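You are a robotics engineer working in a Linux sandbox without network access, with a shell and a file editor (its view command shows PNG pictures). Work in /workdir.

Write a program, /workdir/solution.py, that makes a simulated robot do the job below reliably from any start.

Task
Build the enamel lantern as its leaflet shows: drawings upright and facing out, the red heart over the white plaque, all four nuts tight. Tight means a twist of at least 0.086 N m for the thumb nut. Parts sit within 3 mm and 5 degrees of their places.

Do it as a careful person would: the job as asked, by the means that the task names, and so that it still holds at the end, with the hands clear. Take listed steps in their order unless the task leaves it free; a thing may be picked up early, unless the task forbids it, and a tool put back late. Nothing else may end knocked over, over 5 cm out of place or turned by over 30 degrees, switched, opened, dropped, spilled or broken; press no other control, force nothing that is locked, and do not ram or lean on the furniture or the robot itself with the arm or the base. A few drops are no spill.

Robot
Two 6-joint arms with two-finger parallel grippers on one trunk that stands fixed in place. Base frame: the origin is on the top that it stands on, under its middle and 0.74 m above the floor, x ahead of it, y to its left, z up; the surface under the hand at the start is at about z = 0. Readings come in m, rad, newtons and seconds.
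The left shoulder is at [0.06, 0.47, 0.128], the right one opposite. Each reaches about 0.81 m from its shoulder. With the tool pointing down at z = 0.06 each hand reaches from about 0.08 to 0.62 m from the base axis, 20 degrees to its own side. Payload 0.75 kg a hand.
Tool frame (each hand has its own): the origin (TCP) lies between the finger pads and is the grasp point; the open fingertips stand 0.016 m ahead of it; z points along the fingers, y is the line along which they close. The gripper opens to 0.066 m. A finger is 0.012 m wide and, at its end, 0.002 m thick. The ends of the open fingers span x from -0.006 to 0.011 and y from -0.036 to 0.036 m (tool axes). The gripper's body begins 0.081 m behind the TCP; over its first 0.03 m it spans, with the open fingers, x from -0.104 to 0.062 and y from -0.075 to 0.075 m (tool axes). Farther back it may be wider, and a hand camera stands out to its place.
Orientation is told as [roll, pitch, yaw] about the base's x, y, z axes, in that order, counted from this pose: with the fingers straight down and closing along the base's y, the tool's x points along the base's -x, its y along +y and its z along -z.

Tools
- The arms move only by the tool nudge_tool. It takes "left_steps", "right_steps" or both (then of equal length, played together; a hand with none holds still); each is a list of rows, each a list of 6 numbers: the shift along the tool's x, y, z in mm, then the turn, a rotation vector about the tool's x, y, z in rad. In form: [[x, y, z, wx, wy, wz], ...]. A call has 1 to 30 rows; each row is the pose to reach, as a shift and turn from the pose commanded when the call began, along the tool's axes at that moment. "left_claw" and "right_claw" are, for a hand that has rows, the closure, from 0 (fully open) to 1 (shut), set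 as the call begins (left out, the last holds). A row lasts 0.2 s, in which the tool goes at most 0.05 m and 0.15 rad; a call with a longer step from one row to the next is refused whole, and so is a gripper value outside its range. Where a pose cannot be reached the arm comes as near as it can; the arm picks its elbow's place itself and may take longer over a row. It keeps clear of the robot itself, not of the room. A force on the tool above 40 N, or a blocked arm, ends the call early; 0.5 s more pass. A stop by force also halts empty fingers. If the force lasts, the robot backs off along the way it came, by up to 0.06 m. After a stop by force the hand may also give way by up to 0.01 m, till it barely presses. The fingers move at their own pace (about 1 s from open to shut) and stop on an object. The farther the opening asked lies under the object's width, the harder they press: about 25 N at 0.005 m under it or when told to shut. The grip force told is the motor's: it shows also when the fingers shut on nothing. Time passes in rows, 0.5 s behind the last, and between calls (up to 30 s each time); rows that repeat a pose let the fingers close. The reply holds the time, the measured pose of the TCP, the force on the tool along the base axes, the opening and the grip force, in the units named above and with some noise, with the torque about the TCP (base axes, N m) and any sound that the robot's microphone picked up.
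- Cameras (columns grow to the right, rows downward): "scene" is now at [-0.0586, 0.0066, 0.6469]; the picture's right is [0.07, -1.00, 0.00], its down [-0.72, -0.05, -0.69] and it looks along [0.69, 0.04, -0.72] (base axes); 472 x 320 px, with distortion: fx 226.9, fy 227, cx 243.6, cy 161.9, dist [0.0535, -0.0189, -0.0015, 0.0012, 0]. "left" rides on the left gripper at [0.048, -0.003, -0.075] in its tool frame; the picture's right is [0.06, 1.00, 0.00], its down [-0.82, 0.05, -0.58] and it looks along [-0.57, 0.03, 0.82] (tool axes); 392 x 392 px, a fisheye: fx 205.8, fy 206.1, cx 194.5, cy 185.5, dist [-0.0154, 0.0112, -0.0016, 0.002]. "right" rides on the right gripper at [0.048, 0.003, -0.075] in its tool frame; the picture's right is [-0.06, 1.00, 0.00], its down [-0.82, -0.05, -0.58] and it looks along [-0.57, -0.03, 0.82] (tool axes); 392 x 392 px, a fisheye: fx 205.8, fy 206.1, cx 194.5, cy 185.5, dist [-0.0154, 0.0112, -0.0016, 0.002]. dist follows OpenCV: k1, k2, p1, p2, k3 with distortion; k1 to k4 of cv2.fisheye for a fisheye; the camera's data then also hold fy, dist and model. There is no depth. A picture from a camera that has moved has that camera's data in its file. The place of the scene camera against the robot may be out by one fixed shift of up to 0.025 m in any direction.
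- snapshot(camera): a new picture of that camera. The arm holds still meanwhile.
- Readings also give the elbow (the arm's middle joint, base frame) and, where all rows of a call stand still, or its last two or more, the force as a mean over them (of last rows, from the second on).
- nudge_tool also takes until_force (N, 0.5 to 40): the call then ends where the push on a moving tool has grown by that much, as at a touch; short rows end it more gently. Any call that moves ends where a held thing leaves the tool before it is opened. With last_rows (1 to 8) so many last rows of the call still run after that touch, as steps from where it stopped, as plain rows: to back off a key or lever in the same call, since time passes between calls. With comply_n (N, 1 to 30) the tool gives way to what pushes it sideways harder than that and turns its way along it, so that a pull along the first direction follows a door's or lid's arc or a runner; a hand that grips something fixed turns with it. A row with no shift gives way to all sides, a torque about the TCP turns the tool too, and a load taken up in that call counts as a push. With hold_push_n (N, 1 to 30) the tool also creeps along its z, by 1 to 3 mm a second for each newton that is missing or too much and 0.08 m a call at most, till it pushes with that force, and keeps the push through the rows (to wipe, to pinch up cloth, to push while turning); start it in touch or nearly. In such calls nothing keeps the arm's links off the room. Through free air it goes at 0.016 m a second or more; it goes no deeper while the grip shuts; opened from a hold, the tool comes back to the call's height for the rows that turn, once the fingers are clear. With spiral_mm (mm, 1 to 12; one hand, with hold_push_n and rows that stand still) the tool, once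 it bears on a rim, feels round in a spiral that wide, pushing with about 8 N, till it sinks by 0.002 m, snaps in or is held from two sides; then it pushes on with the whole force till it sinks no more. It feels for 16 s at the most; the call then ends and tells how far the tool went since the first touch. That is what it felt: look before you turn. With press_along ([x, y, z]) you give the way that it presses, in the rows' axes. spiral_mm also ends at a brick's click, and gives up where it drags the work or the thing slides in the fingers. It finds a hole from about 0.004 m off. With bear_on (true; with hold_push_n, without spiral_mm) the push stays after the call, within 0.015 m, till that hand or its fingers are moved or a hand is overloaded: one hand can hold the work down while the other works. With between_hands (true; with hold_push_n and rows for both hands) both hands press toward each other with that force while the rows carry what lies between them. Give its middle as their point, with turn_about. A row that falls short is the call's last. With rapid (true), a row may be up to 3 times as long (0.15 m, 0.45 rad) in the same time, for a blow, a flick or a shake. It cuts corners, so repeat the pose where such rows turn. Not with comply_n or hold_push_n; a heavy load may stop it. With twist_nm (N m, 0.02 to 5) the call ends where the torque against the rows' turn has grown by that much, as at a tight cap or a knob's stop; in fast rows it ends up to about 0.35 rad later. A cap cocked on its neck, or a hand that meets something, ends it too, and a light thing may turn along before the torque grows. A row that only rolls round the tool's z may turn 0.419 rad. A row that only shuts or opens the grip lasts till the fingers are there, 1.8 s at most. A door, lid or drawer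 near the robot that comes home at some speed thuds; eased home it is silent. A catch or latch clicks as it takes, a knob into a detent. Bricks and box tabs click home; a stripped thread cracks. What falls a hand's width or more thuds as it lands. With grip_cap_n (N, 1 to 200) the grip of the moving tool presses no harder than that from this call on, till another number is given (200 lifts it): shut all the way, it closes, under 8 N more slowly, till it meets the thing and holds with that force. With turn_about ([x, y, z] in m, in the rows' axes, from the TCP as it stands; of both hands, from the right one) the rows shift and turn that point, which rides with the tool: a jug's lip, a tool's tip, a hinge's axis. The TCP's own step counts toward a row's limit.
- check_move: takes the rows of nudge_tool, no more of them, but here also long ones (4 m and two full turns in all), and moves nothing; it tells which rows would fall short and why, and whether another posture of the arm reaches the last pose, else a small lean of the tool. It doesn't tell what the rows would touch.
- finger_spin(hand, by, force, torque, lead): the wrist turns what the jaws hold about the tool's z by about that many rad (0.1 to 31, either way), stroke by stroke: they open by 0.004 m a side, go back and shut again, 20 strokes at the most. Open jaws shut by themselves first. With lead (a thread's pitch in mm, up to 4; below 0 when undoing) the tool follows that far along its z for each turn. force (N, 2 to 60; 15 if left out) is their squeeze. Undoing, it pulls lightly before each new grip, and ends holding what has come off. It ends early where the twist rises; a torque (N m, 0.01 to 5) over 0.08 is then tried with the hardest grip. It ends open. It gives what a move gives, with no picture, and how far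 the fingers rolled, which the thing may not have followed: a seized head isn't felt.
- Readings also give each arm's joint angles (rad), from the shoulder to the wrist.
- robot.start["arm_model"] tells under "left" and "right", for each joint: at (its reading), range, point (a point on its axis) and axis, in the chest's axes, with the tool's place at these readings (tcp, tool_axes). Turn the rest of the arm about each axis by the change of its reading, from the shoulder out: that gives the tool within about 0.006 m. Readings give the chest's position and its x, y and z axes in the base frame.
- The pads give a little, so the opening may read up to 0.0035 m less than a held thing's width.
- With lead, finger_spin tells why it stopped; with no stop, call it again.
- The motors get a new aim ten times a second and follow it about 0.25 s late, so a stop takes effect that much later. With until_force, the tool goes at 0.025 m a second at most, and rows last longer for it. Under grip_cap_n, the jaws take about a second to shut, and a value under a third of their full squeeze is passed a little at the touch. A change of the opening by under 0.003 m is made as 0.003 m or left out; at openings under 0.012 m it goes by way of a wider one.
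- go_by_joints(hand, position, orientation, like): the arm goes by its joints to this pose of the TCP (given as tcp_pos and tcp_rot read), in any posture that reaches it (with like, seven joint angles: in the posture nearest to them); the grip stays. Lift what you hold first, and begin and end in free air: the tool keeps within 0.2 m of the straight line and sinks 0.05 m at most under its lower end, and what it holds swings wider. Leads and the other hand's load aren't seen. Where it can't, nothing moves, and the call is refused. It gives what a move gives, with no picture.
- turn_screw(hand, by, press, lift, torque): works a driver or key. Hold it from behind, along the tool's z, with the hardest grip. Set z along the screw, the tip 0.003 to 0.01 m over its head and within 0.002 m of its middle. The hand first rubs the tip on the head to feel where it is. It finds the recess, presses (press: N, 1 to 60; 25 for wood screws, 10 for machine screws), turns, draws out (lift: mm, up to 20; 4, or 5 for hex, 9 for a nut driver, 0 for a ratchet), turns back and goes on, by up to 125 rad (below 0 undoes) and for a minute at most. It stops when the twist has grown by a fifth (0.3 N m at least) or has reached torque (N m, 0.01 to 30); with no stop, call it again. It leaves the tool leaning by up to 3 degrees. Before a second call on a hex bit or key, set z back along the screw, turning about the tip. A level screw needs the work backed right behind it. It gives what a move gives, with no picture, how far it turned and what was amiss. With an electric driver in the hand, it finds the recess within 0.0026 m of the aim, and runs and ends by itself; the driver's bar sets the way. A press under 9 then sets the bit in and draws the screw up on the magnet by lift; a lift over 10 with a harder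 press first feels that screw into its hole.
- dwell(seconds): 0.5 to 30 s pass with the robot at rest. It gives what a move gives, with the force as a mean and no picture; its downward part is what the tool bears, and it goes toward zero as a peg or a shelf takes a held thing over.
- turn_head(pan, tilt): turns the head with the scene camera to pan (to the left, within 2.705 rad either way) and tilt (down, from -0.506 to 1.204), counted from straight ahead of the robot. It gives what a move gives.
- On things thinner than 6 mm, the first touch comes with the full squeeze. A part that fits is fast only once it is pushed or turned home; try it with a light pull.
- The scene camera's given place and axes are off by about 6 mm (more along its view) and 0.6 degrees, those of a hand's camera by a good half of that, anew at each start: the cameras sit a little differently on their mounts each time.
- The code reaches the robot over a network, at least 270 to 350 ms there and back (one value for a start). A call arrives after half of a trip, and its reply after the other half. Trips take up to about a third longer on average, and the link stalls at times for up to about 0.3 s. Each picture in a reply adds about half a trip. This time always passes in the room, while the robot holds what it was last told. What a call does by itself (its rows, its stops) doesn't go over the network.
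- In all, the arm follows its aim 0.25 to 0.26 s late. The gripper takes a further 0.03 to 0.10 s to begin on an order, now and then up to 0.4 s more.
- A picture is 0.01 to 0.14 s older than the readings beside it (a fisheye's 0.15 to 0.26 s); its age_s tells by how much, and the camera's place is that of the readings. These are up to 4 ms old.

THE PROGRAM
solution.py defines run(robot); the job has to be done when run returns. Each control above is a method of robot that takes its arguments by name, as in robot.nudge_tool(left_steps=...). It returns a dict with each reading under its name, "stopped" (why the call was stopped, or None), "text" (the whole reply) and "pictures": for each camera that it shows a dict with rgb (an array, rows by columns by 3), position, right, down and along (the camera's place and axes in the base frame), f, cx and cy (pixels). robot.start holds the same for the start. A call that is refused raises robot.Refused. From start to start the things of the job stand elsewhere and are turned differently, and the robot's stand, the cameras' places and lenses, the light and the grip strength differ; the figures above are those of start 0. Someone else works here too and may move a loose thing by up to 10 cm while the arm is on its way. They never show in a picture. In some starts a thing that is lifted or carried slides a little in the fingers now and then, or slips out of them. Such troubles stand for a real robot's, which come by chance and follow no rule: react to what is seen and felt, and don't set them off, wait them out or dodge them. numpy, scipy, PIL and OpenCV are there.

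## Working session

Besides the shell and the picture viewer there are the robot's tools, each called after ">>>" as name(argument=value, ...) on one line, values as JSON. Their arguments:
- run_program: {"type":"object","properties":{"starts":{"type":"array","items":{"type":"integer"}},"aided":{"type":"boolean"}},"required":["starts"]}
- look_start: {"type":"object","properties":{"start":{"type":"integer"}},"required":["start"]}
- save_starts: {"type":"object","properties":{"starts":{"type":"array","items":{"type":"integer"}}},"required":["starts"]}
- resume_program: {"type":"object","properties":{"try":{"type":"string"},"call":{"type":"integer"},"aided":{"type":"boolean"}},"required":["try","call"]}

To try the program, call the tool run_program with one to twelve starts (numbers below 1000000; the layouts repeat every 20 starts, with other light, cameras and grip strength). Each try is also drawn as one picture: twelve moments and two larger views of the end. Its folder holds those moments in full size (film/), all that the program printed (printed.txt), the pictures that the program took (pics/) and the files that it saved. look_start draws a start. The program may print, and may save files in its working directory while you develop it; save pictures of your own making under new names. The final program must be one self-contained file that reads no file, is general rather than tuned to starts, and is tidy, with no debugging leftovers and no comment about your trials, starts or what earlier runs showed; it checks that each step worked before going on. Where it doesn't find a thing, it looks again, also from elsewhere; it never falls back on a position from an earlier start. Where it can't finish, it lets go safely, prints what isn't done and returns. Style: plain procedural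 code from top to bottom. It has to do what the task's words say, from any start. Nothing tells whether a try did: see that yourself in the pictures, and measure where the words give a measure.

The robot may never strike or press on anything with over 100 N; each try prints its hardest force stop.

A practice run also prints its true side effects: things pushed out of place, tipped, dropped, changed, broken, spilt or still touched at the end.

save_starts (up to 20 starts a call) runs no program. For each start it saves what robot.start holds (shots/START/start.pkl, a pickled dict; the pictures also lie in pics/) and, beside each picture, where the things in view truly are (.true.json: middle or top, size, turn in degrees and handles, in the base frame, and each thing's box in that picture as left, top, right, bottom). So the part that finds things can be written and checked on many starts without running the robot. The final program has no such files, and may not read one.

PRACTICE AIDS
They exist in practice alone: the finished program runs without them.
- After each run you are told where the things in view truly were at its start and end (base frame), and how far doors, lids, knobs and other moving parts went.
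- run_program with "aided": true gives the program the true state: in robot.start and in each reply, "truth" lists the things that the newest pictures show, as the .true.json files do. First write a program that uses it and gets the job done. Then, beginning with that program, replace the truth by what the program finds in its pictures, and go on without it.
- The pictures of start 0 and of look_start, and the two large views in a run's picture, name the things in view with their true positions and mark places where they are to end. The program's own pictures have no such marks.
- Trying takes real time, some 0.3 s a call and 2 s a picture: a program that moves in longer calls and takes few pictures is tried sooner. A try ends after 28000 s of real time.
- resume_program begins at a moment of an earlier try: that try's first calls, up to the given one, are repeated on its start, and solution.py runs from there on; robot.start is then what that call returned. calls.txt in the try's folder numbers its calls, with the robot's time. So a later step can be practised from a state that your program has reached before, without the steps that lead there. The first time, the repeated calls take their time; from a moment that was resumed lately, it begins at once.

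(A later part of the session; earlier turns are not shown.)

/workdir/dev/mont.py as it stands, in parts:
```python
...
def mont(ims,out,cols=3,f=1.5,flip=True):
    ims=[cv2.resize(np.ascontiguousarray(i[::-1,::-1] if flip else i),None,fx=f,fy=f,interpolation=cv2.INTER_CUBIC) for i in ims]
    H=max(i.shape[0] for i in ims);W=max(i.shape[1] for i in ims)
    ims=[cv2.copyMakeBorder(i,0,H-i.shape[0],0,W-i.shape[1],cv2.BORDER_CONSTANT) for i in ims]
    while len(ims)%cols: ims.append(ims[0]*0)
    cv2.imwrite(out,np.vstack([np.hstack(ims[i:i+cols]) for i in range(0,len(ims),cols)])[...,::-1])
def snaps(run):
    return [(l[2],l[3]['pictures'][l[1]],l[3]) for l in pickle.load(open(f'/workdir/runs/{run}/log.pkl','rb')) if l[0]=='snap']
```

```bash
cd /workdir; cat dev/src/c_filter.py dev/src/d_seeing.py dev/src/e_arms.py
```

```text
# ---------------------------------------------------------------- the filter

def reserve(spread):
    n = len(STATE["mean"])
    STATE["mean"] = np.r_[STATE["mean"], np.zeros(len(spread))]
    STATE["cov"] = block_diag(STATE["cov"], np.diag((np.array(spread) * MM) ** 2))
    return slice(n, n + len(spread))


def fade(name, kept, spread):
    """Keeps a share of what is known of a frame's error and adds fresh doubt along its own axes."""
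    slot = FRAMES[name]["slot"]
    STATE["mean"][slot] *= kept
    STATE["cov"][slot] *= kept
    STATE["cov"][:, slot] *= kept
    STATE["cov"][slot, slot] += np.diag((np.array(spread) * MM) ** 2)


def attach(name, parent, local, spread):
    if name not in FRAMES:
        FRAMES[name] = dict(slot=reserve(np.zeros(6)), solids=SHAPES.get(kind(name), []))
    FRAMES[name].update(parent=parent, local=local)
    fade(name, 0, spread)


def kind(name):
    return name.split()[0]


def forward(hand, q):
    """The tool's pose at these joint angles and the joints' twists."""
    arm = ARMS[hand]
    R, t, axes, points = np.eye(3), np.zeros(3), [], []
    for axis, point, angle in zip(arm["axes"], arm["points"], q - arm["at"]):
        axes.append(R @ axis)
        points.append(R @ point + t)
        R = R @ rot(axis * angle)
        t = points[-1] - R @ point
    return pose(t, R) @ arm["tool"], np.vstack([np.cross(points, axes).T, np.transpose(axes)])


def true_forward(hand, q):
    """Like forward, with the arm's errors (joint offsets, sag, place of its foot); also their twists."""
    errors = STATE["mean"][ARMS[hand]["slot"]]
    M, J = forward(hand, q)
    bend = np.c_[np.eye(6), np.diag(at_point(J, M[:3, 3])[2])[:, 1:3]]
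    M, J = forward(hand, q + bend @ errors[:8])
    return pose(errors[8:]) @ M, np.c_[J @ bend, np.eye(6)[:, :3]]


def solve(model, hand, goal, q):
    """Joint angles near q that bring the tool to the goal, or None."""
    for _ in range(25):
        M, J = model(hand, q)
        J, miss = at_point(J[:, :6], M[:3, 3]), difference(goal, M)
        if np.abs(miss).max() < 2e-5:
            return q
        step = np.linalg.solve(J.T @ J + 1e-6 * np.eye(6), J.T @ miss)
        q = q + step / max(1, np.abs(step).max() / 0.4)
    return None


def locate(name):
    """A frame's pose, and its twist by each of the filter's unknowns."""
    frame = FRAMES[name]
    M, J = locate(frame["parent"]) if frame["parent"] else (np.eye(4), np.zeros((6, len(STATE["mean"]))))
    if name in ARMS:
        M, J[:, ARMS[name]["slot"]] = true_forward(name, ARMS[name]["q"])
    error = STATE["mean"][frame["slot"]]
    M = M @ frame["local"] @ pose(error[:3], rot(error[3:]))
    J[:, frame["slot"]] = at_point(np.kron(np.eye(2), M[:3, :3]), -M[:3, 3])
    return M, J


def where(name):
    return locate(name)[0]


def all_poses():
    return {name: where(name) for name in FRAMES if FRAMES[name]["solids"]}
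# ---------------------------------------------------------------- seeing

def finger_points(hand, points, side):
    return (np.array(points) * MM + [0, ARMS[hand]["opening"] / 2, 0]) * [1, side, 1]


def blind_spots(pic, hand):
    """The pixels of a hand's picture that show the hand itself or lie outside the lens."""
    height, width = pic["rgb"].shape[:2]
    v, u = np.mgrid[:height, :width]
    mask = ((np.hypot(u - pic["cx"], v - pic["cy"]) > pic["f"]) | (v > 0.86 * height)).astype(np.uint8)
    to_lens = inverse(where(hand + " lens")) @ where(hand)
    for side in (1, -1):
        for piece in FINGER_PIECES:
            P = finger_points(hand, piece, side)
            P = P + np.linspace(0, 0.5, 5)[:, None, None, None] * (P[:, None] - P)
            cv2.fillConvexPoly(mask, cv2.convexHull(project(pic, carry(to_lens, P.reshape(-1, 3))).round().astype(np.int32)), 1)
    return cv2.dilate(mask, np.ones((5, 5))) > 0


def prepare(camera, pic):
    """Readies a picture for measuring; its lens frame takes up the small errors that belong to it alone."""
    if camera == "scene":
        attach("scene lens", "scene mount", from_axes(pic["position"], [pic["right"], pic["down"], pic["along"]]),
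               [0.1] * 3 + [0.5] * 3)
        blind = np.zeros(pic["rgb"].shape[:2], bool)
    else:
        attach(camera + " lens", camera + " mount", np.eye(4), [0.05] * 3 + [0.6] * 3)
        blind = blind_spots(pic, camera)
    return dict(pic, lens=camera + " lens", blind=blind, image=cv2.GaussianBlur(pic["rgb"].astype(np.float32), (0, 0), 0.6))


def picture(camera):
    return prepare(camera, STATE["robot"].snapshot(camera=camera)["pictures"][camera])


def in_picture(pic, M, edges):
    """Edge points of a frame at pose M: their pixels, their normals there and how they move with the frame."""
    lens = where(pic["lens"])
    R, P = lens[:3, :3], carry(M, edges[:, :3])
    local = carry(inverse(lens), P)
    uv = project(pic, local)
    slope = np.stack([(project(pic, local + 1e-6 * R[k]) - uv) / 1e-6 for k in range(3)], 2)
    tangent = np.einsum("nij,nj->ni", slope, edges[:, 3:] @ M[:3, :3].T)
    normal = unit(tangent)[:, ::-1] * [-1, 1]
    slope = np.einsum("ni,nij->nj", normal, slope)
    return dict(uv=uv, normal=normal, slope=np.c_[slope, np.cross(P - M[:3, 3], slope)], depth=norm(local),
                weight=np.minimum(1.5 * norm(tangent) * norm(local) / pic["f"], 1) * (local[:, 2] > 0))


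def only(edges, keep):
    return {key: value[keep] for key, value in edges.items()}


def finger_edges(pic, hand):
    lines = [line(*finger_points(hand, ends, side)[::side], 2 * MM) for side in (1, -1) for ends in FINGER_EDGES]
    edges = in_picture(pic, where(hand), np.vstack(lines))
    return dict(edges, step=np.full((len(edges["uv"]), 3), -0.577))


def part_edges(pic, name):
    """The visible edge points of a part, with the step in colour that each should show."""
    poses, lens = all_poses(), where(pic["lens"])
    eye = lens[:3, 3]
    edges = in_picture(pic, poses[name], outline(FRAMES[name]["solids"], carry(inverse(poses[name]), eye)))
    size = np.array(pic["blind"].shape[::-1])
    u, v = np.clip(edges["uv"].round(), 0, size - 1).astype(int).T
    edges = only(edges, (edges["uv"] > 4).all(1) & (edges["uv"] < size - 5).all(1) & (edges["weight"] > 0.2) & ~pic["blind"][v, u])
    if not len(edges["uv"]):
        return edges
    sides = np.r_[edges["uv"] - 0.9 * edges["normal"], edges["uv"] + 0.9 * edges["normal"]]
    depth, owner, colour = cast(poses, eye, rays(pic, sides) @ lens[:3, :3].T)
    beyond = depth.reshape(2, -1) / edges["depth"] - 1
    own = (owner.reshape(2, -1) == name) & (np.abs(beyond) < 0.03)
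    step = np.diff(np.log(colour + 20).reshape(2, -1, 3), axis=0)[0]
    return only(dict(edges, step=unit(step)), own.any(0) & (beyond > -0.03).all(0) & (norm(step) > 0.2))


def edge_peaks(image, edges, reach):
    """For each expected edge point the best steps across it: offsets in pixels and strengths up to 1."""
    s = np.arange(-reach - 1, reach + 1.01, 0.5)
    normal = edges["normal"]
    grid = edges["uv"][:, None] + s[:, None] * normal[:, None]
    profile = 0
    for k in (-1, 0, 1):
        q = (grid + k * normal[:, None, ::-1] * [1, -1]).astype(np.float32)
        profile = profile + cv2.remap(image, q[..., 0], q[..., 1], cv2.INTER_CUBIC, borderMode=cv2.BORDER_REPLICATE) / 3
    rise = np.einsum("nkc,nc->nk", profile[:, 2:] - profile[:, :-2], edges["step"])
    a, b, c = rise[:, :-2], rise[:, 1:-1], rise[:, 2:]
    offset = s[2:-2] + 0.25 * (a - c) / np.minimum(a - 2 * b + c, -1e-6)
    strength = np.where((b >= a) & (b > c) & (b > 0), b / (profile[:, 2:-2].mean(2) + 25), 0)
    best = np.argsort(-strength, 1)[:, :2 + reach // 8]
    offset, strength = np.take_along_axis(offset, best, 1), np.take_along_axis(strength, best, 1)
    return np.where(strength > 0, offset, 99), strength ** 2 / (strength ** 2 + 0.06 ** 2) * edges["weight"][:, None]


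def best_match(J, offset, strength, start, tries):
    """The unknowns (standard normal beforehand) that lay most edge points on a step; also weights and fits."""
    count, size = J.shape
    X = np.vstack([start, RANDOM.normal(size=(tries, size)) * RANDOM.uniform(0.3, 1.6, (tries, 1))])
    wide = ((3, 40), (2.5, 30), (2, 20), (1.5, 15), (1.1, 10), (0.8, 8)) if tries else ()
    rows = np.arange(count)
    offset, strength = offset.astype(np.float32), strength.astype(np.float32)
    for width, keep in wide + ((0.8, 5), (0.6, 3), (0.5, 1), (0.5, 1), (0.5, 1)):
        fits = strength / (1 + ((offset - (X @ J.T).astype(np.float32)[..., None]) / width) ** 2)
        top = fits.max(2)
        i = np.argsort(0.5 * (X * X).sum(1) - top.sum(1))[:keep]
        pick = fits[i].argmax(2)
        weight = top[i] ** 2 / np.maximum(strength[rows, pick], 1e-6) / width ** 2 / 4
        X = np.linalg.solve((J.T * weight[:, None]) @ J + np.eye(size), ((weight * offset[rows, pick]) @ J)[..., None])[..., 0]
    return X[0], weight[0], top[i[0]]


def measure(pic, name, least=0.45):
    """Lays a part (or a hand's fingers) on the picture. Returns the share of its edges that fit, and learns from it if that is enough."""
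    M, twists = locate(name)
    H = at_point(twists - locate(pic["lens"])[1], M[:3, 3])
    shared = STATE["cov"] @ H.T
    root = np.linalg.cholesky(H @ shared + np.diag((np.array([0.08] * 3 + [0.7] * 3) * MM) ** 2))
    gain = np.linalg.solve(root, shared.T).T
    before, x, score = STATE["mean"].copy(), np.zeros(6), 0.0
    for most, tries in ((36, 500), (5, 30), (2, 0)):
        edges = finger_edges(pic, name) if name in ARMS else part_edges(pic, name)
        if len(edges["uv"]) < 10:
            score = 0.0
            break
        J = edges["slope"] @ root
        reach = int(np.clip(3.5 * np.percentile(norm(J), 90) + 2, 2, most))
        offset, strength = edge_peaks(pic["image"], edges, reach)
        x, weight, top = best_match(J, offset + (J @ x)[:, None], strength, x, min(tries, 4 * reach * reach))
        STATE["mean"] = before + gain @ x
        score = top.sum() / edges["weight"].sum()
    if score < least:
        STATE["mean"] = before
    else:
        STATE["cov"] -= gain @ (np.eye(6) - np.linalg.inv(J.T * weight @ J + np.eye(6))) @ gain.T
    return score


def tone_map(pic, tone):
    """How well each pixel fits a tone, from 0 to 1."""
    c = np.log(pic["image"] + 12)
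    t = np.dstack([c[..., 1], c[..., 0] - c[..., 1], c[..., 1] - c[..., 2]])
    wood = (np.abs(t[..., 1] - 0.22) < 0.18) & (np.abs(t[..., 2] - 0.35) < 0.2) & (t[..., 0] > np.median(t[..., 0]))
    t = t - np.median(t[wood], 0) if wood.any() else t - [5, 0.15, 0.25]
    low, high = np.array(TONES[tone]).T
    return (np.clip(np.minimum(t - low, high - t) / [0.2, 0.08, 0.1] + 0.5, 0, 1).min(2) * ~pic["blind"]).astype(np.float32)


def from_above(pic, image, z):
    """A picture laid flat on the plane at height z, and the points of that plane (2.5 mm apart)."""
    x, y = np.mgrid[0.0:0.58:0.0025, -0.5:0.55:0.0025]
    points = np.dstack([x, y, z + 0 * x])
    uv = project(pic, carry(inverse(where(pic["lens"])), points)).astype(np.float32)
    return cv2.remap(image, uv[..., 0], uv[..., 1], cv2.INTER_LINEAR), points


def patches(pic, name):
    """Places where the picture shows a patch of the part's tone and size, the clearest first."""
    tone, height, radius, z = LOOKS[kind(name)]
    flat, points = from_above(pic, tone_map(pic, tone), (z + height) * MM)
    r = radius / 2.5
    d = np.hypot(*np.mgrid[-int(1.6 * r) - 2:int(1.6 * r) + 3, -int(1.6 * r) - 2:int(1.6 * r) + 3])
    inner, outer = d < r, (d > 1.2 * r + 1) & (d < 1.6 * r + 2)
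    fit = cv2.filter2D(flat, -1, (inner / inner.sum() - outer / outer.sum()).astype(np.float32))
    peaks = (fit >= cv2.dilate(fit, np.ones((2 * int(r) + 1,) * 2))) & (fit > 0.2)
    order = np.argsort(-fit[peaks])[:10]
    return points[peaks][order] - [0, 0, height * MM], fit[peaks][order]


def find(pic, name):
    """Seeks a part anywhere in the picture, apart from where other parts are known to be. Tells whether it was found."""
    FRAMES.get(name, {}).update(solids=[])
    others = all_poses()
    spread = [7, 7, 3, 0, 0, 0] if kind(name) in ("cup", "light", "nut", "dome") else [7, 7, 0, 0, 0, 80]
    if kind(name) in ENAMELS:
        spread = [7, 7, 0, 0, 50, 80]
    best, most = None, 0.0
    for spot, clearness in zip(*patches(pic, name)):
        middle = spot + [0, 0, LOOKS[kind(name)][1] * MM]
        eye = where(pic["lens"])[:3, 3]
        nearby = unit(middle + np.r_[np.zeros((1, 3)), 0.005 * np.eye(3)[:2], -0.005 * np.eye(3)[:2]] - eye)
        if (cast(others, eye, nearby)[1] != "table").sum() > 2:
            continue
        attach(name, None, pose(spot), spread)
        FRAMES[name]["solids"] = SHAPES[kind(name)]
        before = STATE["mean"].copy(), STATE["cov"].copy()
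        score = measure(pic, name, 0)
        if score > 0.45 and score * clearness > most:
            best, most = where(name), score * clearness
        STATE["mean"], STATE["cov"] = before
        FRAMES[name]["solids"] = []
    if best is None:
        return False
    attach(name, None, best, spread)
    FRAMES[name]["solids"] = SHAPES[kind(name)]
    measure(pic, name)
    return True
# ---------------------------------------------------------------- moving the arms

JOINTS = [0, 1, 3, 4, 5, 6]
DOWN = np.diag([-1.0, 1, -1])
SLACK = np.array([0.4] * 3 + [1.5] * 3)


def read_pose(reading, hand):
    return pose(reading[hand + "_tcp_pos"], Rotation.from_euler("xyz", reading[hand + "_tcp_rot"]).as_matrix() @ DOWN)


def take_reading(reading):
    STATE["reading"] = reading
    for hand, arm in ARMS.items():
        q = np.array(reading[hand + "_joint angles"])[JOINTS]
        exact = solve(forward, hand, read_pose(reading, hand), q)
        q = q if exact is None or np.abs(exact - q).max() > 0.05 else exact
        kept = np.exp(-norm(q - arm.get("q", q)) / 0.8)
        fade(hand, kept, SLACK * np.sqrt(1 - kept ** 2))
        arm.update(q=q, opening=reading[hand + "_opening"])


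def set_up(robot):
    start = robot.start
    FRAMES.clear()
    STATE.update(robot=robot, mean=np.zeros(0), cov=np.zeros((0, 0)))
    attach("scene mount", None, np.eye(4), [12, 12, 12, 8, 8, 8])
    chest = from_axes(start["chest position"], start["chest axes"])
    for hand, side in zip(HANDS, (1, -1)):
        model = start["arm_model"][hand]
        ARMS[hand] = dict(axes=unit(np.array(model["axis"])[JOINTS]) @ chest[:3, :3].T,
                          points=carry(chest, np.array(model["point"])[JOINTS]), at=np.array(model["at"])[JOINTS],
                          range=np.array(model["range"])[JOINTS], tool=chest @ from_axes(model["tcp"], model["tool_axes"]),
                          slot=reserve([15, 15, 20, 40, 35, 30, 15, 15, 5, 5, 4]), side=side, aim=read_pose(start, hand),
                          lead=np.zeros(6), play=np.array([5, 10, 8, 3, 2, 5]) * MM)
        attach(hand, None, np.eye(4), SLACK)
        axes = [(0.05996 * side, 0.9982, 0), (-0.8167, 0.04912 * side, -0.57494), (-0.57391, 0.03438 * side, 0.8182)]
        attach(hand + " mount", hand, from_axes((0.048, -0.00288 * side, -0.075), axes), [3.5, 3.5, 3.5, 5, 5, 5])
    take_reading(start)
```

```bash
cd /workdir; cat solution.py; cat dev/t_find.py dev/dbg.py dev/mont.py dev/t_tone.py; ls runs runs/004_start0 runs/004_start0/pics | head -100
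```

```text
import sys; sys.path.insert(0,'/workdir/dev')
import numpy as np, pickle
from kin import *
def run(robot):
    st=robot.start; H=('left','right'); arm={h:Arm(st,h) for h in H}
    cmd={h:(np.array(st[h+'_tcp_pos']),rpy(*st[h+'_tcp_rot'])) for h in H}; L=[]
    def play(tag,paths,**kw):
        rows={h+'_steps':[list(cmd[h][1].T@(p-cmd[h][0])*1000)+list(log(cmd[h][1].T@R)) for p,R in paths[h]] for h in paths}
        r=robot.nudge_tool(**rows,**kw)
        for h in paths: cmd[h]=paths[h][-1]
        L.append((tag,dict(cmd),r))
    P={'left':np.array([0.28,0.11,0.25]),'right':np.array([0.28,-0.11,0.25])}; R=rpy(0,0,0)
    play('go',{h:[(cmd[h][0]+(P[h]-cmd[h][0])*k/8,R) for k in range(1,9)] for h in H})
    P={h:P[h]-[0,0,0.06] for h in H}
    def zs(tag,zs,**kw): play(tag,{h:[(P[h]+[0,0,z/1000],R) for z in zs] for h in H},**kw)
    zs('go',[40,20,0,0])
    for i in range(12): zs('still1',[0])
    for i in range(8): L.append(('dwell',dict(cmd),robot.dwell(seconds=0.5)))
    for i in range(8): zs('still8',[0]*8)
    for i in range(8): zs('up',[15,30]); zs('fast',[15,0])
    for i in range(8): zs('up',[15,30]); zs('slow',np.linspace(27,0,10))
    zs('up',[15,30])
    for z in range(29,-1,-1): zs('step',[z])
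    q={h:arm[h].ik(P[h],R,np.array(L[-1][2][h+'_joint angles'])[IDX]) for h in H}
    for i in range(8):
        zs('up',[15,30]); zs('fast',[15,0])
        A=np.array([12,25,25,10,8,12])/1000*np.array([1,1,-1,1,1,1])
        play('dither',{h:[arm[h].fk(q[h]+A*a)[:2] for a in [1,1,-.8,-.8,.62,.62,-.48,-.48,.35,.35,-.22,-.22,.1,0]] for h in H})
    pickle.dump(L,open('log.pkl','wb'))
import sys; sys.path.insert(0,'/workdir/dev')
import pickle,json,time,types; from lantern import *; from dbg import *; from mont import mont
np.set_printoptions(precision=1,suppress=True,linewidth=200)
NM={'base':'lantern base','frame':'top frame','post':'grooved post','cup':'candle cup','light':'tea light','nut':'thumb nut','dome':'copper dome','red':'red heart panel','blue':'blue flower panel','green':'green leaf panel','yellow':'yellow star panel'}
ims=[]
for s in eval(sys.argv[1]):
    st=pickle.load(open(f'shots/{s}/start.pkl','rb')); T=json.load(open(f'shots/{s}/pics/000_scene.true.json'))['things']
    set_up(types.SimpleNamespace(start=st)); t0=time.time()
    sc=[measure(prepare(h,st['pictures'][h]),h) for h in HANDS]
    pic=prepare('scene',st['pictures']['scene']); out=[]
    names=['base','frame',*ENAMELS,'dome','light','cup']+['post %d'%i for i in range(4)]+['nut %d'%i for i in range(4)]
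    for n in names:
        if not find(pic,n): out.append(n+' NOT FOUND'); continue
    for n in names:
        if not FRAMES.get(n,{}).get('solids'): continue
        p=where(n)[:3,3]; d=[norm(p[:2]-t['centre'][:2])*1000 for t in T if t['name']==NM[kind(n)]]
        out.append('%s %.0f/%.2f'%(n[:2],min(d+[999]),measure(pic,n,2)))
    print(s,'%.1fs'%(time.time()-t0),np.round(sc,2)*100,' '.join(out)); ims.append(overlay(pic,names,3,True))
mont(ims[:8],'tmp/a.png',cols=2,f=1,flip=False)
import numpy as np, cv2
import lantern as L
from vis0 import draw
def overlay(pic,names,f=3,crop=False):
    im=cv2.resize((255*(pic['rgb']/255.)**0.8).astype(np.uint8),None,fx=f,fy=f,interpolation=cv2.INTER_CUBIC)
    cs,_=cv2.findContours(cv2.resize(pic['blind'].astype(np.uint8),None,fx=f,fy=f,interpolation=cv2.INTER_NEAREST),cv2.RETR_LIST,cv2.CHAIN_APPROX_NONE); cv2.drawContours(im,cs,-1,(0,120,255),1)
    U=[]
    for n in names:
        if n not in L.ARMS and not L.FRAMES.get(n,{}).get('solids'): continue
        e=L.finger_edges(pic,n) if n in L.ARMS else L.part_edges(pic,n)
        if not len(e['uv']): continue
        o,s=L.edge_peaks(pic['image'],e,2); ok=(s/(1+(o/.5)**2)).max(1)>.3*e['weight']
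        draw(pic,e['uv'][ok],f,(0,255,0),im); draw(pic,e['uv'][~ok],f,(255,0,255),im); U.append(e['uv'])
    if crop and U:
        U=np.vstack(U)*f; a=np.maximum(U.min(0)-20*f,0).astype(int); b=(U.max(0)+20*f).astype(int); im=im[a[1]:b[1],a[0]:b[0]]
    return im
import cv2,sys,pickle,numpy as np
def mont(ims,out,cols=3,f=1.5,flip=True):
    ims=[cv2.resize(np.ascontiguousarray(i[::-1,::-1] if flip else i),None,fx=f,fy=f,interpolation=cv2.INTER_CUBIC) for i in ims]
    H=max(i.shape[0] for i in ims);W=max(i.shape[1] for i in ims)
    ims=[cv2.copyMakeBorder(i,0,H-i.shape[0],0,W-i.shape[1],cv2.BORDER_CONSTANT) for i in ims]
    while len(ims)%cols: ims.append(ims[0]*0)
    cv2.imwrite(out,np.vstack([np.hstack(ims[i:i+cols]) for i in range(0,len(ims),cols)])[...,::-1])
def snaps(run):
    return [(l[2],l[3]['pictures'][l[1]],l[3]) for l in pickle.load(open(f'/workdir/runs/{run}/log.pkl','rb')) if l[0]=='snap']
import sys; sys.path.insert(0,'/workdir/dev')
import pickle,json,time,types,collections; from lantern import *; from dbg import *; from mont import mont
np.set_printoptions(precision=2,suppress=True,linewidth=200)
NM={'base':'lantern base','frame':'top frame','post':'grooved post','cup':'candle cup','light':'tea light','nut':'thumb nut','dome':'copper dome','red':'red heart panel','blue':'blue flower panel','green':'green leaf panel','yellow':'yellow star panel'}
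S=collections.defaultdict(list); SC=collections.defaultdict(list)
LK=dict(base=(18,55),frame=(8,55),post=(38,13),cup=(5,21),light=(12,19),nut=(9,11),dome=(12,31),red=(30,22),green=(30,22),blue=(30,22),yellow=(30,22))
for s in range(20):
    st=pickle.load(open(f'shots/{s}/start.pkl','rb')); set_up(types.SimpleNamespace(start=st)); pic=prepare('scene',st['pictures']['scene'])
    T=json.load(open(f'shots/{s}/pics/000_scene.true.json'))['things']; N=[]
    for k,nm in NM.items():
        for i,t in enumerate([t for t in T if t['name']==nm]):
            attach(f'{k} {i}',None,upright(*t['centre'][:2],t['foot_top_z'][0],np.radians(t['yaw']+90)),[.5,.5,.3,5,50*(k in ENAMELS),5]); N.append(f'{k} {i}')
    for n in ['frame 0','base 0','light 0','cup 0']+N: measure(pic,n)
    c=np.log(pic['image']+12); t=np.dstack([c[...,1],c[...,0]-c[...,1],c[...,1]-c[...,2]])
    for n in N:
        h,r=LK[kind(n)]; p=where(n)[:3,3]; flat,P=from_above(pic,t,p[2]+h*MM); d=norm(P[...,:2]-p[:2])*1000
        S[kind(n)].append(flat[d<r].mean(0)-flat[(d>1.15*r+3)&(d<1.5*r+6)].mean(0)); SC[kind(n)].append(measure(pic,n,2))
    if s==6: cv2.imwrite('tmp/a.png',overlay(pic,N,7,True)[...,::-1])
for k in S: A=np.array(S[k]); print(k,A.mean(0),A.std(0),A.min(0),A.max(0),'score %.2f %.2f'%(min(SC[k]),np.mean(SC[k])))
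runs:
002_start1
003_start0
004_start0
005_start1
005_start4
005_start9
006_start1
006_start4

runs/004_start0:
calls.txt
film
film.png
log.pkl
pics
printed.txt
solution.py

runs/004_start0/pics:
000_left.json
000_left.png
000_right.json
000_right.png
000_scene.json
000_scene.png
003_left.json
003_left.png
006_left.json
006_left.png
008_left.json
008_left.png
011_left.json
011_left.png
013_left.json
013_left.png
016_left.json
016_left.png
018_left.json
018_left.png
020_left.json
020_left.png
023_left.json
023_left.png
025_left.json
025_left.png
027_left.json
027_left.png
031_left.json
031_left.png
034_left.json
034_left.png
036_left.json
036_left.png
039_left.json
039_left.png
041_left.json
041_left.png
046_right.json
046_right.png
048_right.json
048_right.png
051_right.json
051_right.png
053_right.json
053_right.png
055_right.json
055_right.png
058_right.json
058_right.png
061_right.json
061_right.png
063_right.json
063_right.png
```

View /workdir/start0/pics/000_scene.png

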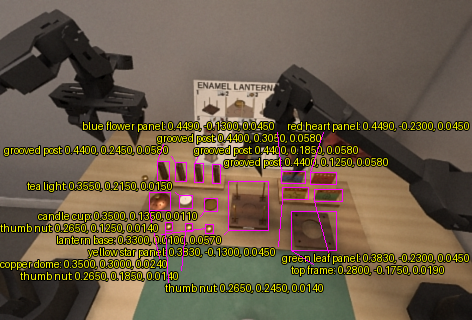

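```bash
cd /workdir; cat > dev/t_m.py <<'E'
import sys; sys.path.insert(0,'/workdir/dev')
from mont import *
S=snaps('004_start0'); print(len(S)); print([s[0] for s in S])
mont([s[1]['rgb'] for s in S[:12]],'tmp/a.png',cols=4,f=1.2)
mont([s[1]['rgb'] for s in S[12:28]],'tmp/b.png',cols=4,f=1.2)
E
python dev/t_m.py; cat runs/004_start0/solution.py; cat shots/0/pics/000_scene.true.json | head -c 1500
```

```text
24
['post', 'post', 'post', 'post', 'post', 'small', 'small', 'small', 'small', 'small', 'small', 'base', 'base', 'base', 'base', 'base', 'panel', 'panel', 'panel', 'panel', 'panel', 'panel', 'panel', 'panel']
import sys; sys.path.insert(0,'/workdir/dev')
from lib0 import *
def run(robot):
    b=Bot(robot)
    b.go('right',[0.25,-0.25,0.25],rpy(0,0,0))
    # posts
    for p,R in [([0.44,0.245,0.125],rpy(0,0,0)),([0.48,0.245,0.125],rpy(0,0,0)),([0.42,0.215,0.115],rpy(0,-0.5,0)),([0.42,0.215,0.125],rpy(0,0,-0.8)),([0.44,0.185,0.125],rpy(0,0,-1.57))]:
        b.go('left',p,R,hold=1); b.snap('left','post')
    for p,R in [([0.35,0.3,0.07],rpy(0,0,0)),([0.35,0.215,0.05],rpy(0,0,0)),([0.35,0.135,0.05],rpy(0,0,0)),([0.265,0.185,0.04],rpy(0,0,0)),([0.29,0.185,0.04],rpy(0,0,0)),([0.25,0.185,0.04],rpy(0,-0.6,0))]:
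        b.go('left',p,R,hold=1); b.snap('left','small')
    b.go('left',[0.25,0.2,0.2],rpy(0,0,0))
    for p,R in [([0.33,0.01,0.14],rpy(0,0,0)),([0.37,0.01,0.14],rpy(0,0,0)),([0.29,0.05,0.135],rpy(0,0,-0.8)),([0.24,0.01,0.135],rpy(0,-0.5,0)),([0.23,0.01,0.06],rpy(0,-0.5,0))]:
        b.go('left',p,R,hold=1); b.snap('left','base')
    b.go('left',[0.2,0.01,0.2],rpy(0,0,0))
    b.go('left',[0.25,0.3,0.25],rpy(0,0,0))
    for p,R in [([0.28,-0.175,0.07],rpy(0,0,0)),([0.32,-0.175,0.07],rpy(0,0,0)),([0.2,-0.175,0.04],rpy(0,-0.8,0)),([0.34,-0.13,0.08],rpy(0,-0.6,0)),([0.34,-0.23,0.08],rpy(0,-0.6,0)),([0.38,-0.18,0.13],rpy(0,0,0)),([0.42,-0.18,0.13],rpy(0,0,1.57)),([0.45,-0.18,0.13],rpy(0,0,3.0))]:
        b.go('right',p,R,hold=1); b.snap('right','panel')
    b.save()
{"time_s": 0.0, "things": [{"name": "lantern base", "centre": [0.33, 0.01, 0.057], "size": [0.116, 0.116, 0.102], "yaw": -90.0, "tilt": 0, "foot_top_z": [0.006, 0.109], "box": [228, 181, 268, 230]}, {"name": "candle cup", "centre": [0.35, 0.135, 0.011], "size": [0.043, 0.043, 0.01], "yaw": 90.0, "tilt": 0, "foot_top_z": [0.006, 0.016], "box": [204, 198, 217, 211]}, {"name": "tea light", "centre": [0.355, 0.215, 0.015], "size": [0.038, 0.038, 0.018], "yaw": 90.0, "tilt": 0, "foot_top_z": [0.006, 0.024], "box": [179, 195, 192, 208]}, {"name": "grooved post", "centre": [0.44, 0.125, 0.058], "size": [0.018, 0.018, 0.075], "yaw": -90.0, "tilt": 0, "foot_top_z": [0.02, 0.095], "box": [212, 164, 220, 183]}, {"name": "grooved post", "centre": [0.44, 0.185, 0.058], "size": [0.018, 0.018, 0.075], "yaw": -90.0, "tilt": 0, "foot_top_z": [0.02, 0.095], "box": [194, 163, 203, 182]}, {"name": "grooved post", "centre": [0.44, 0.245, 0.058], "size": [0.018, 0.018, 0.075], "yaw": -90.0, "tilt": 0, "foot_top_z": [0.02, 0.095], "box":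 [175, 162, 186, 181]}, {"name": "grooved post", "centre": [0.44, 0.305, 0.058], "size": [0.018, 0.018, 0.075], "yaw": -90.0, "tilt": 0, "foot_top_z": [0.02, 0.095], "box": [157, 161, 169, 180]}, {"name": "red heart panel", "centre": [0.449, -0.23, 0.045], "size": [0.07, 0.002, 0.069], "yaw": -90.0, "tilt": 3, "foot_top_z": [0.01, 0.079], "box": [310, 172, 336, 184]}, {"name": "yellow star panel", "centre": [0.383, -0.13, 0.045], "size": [0.07, 0.002, 0.069], "yaw":
```

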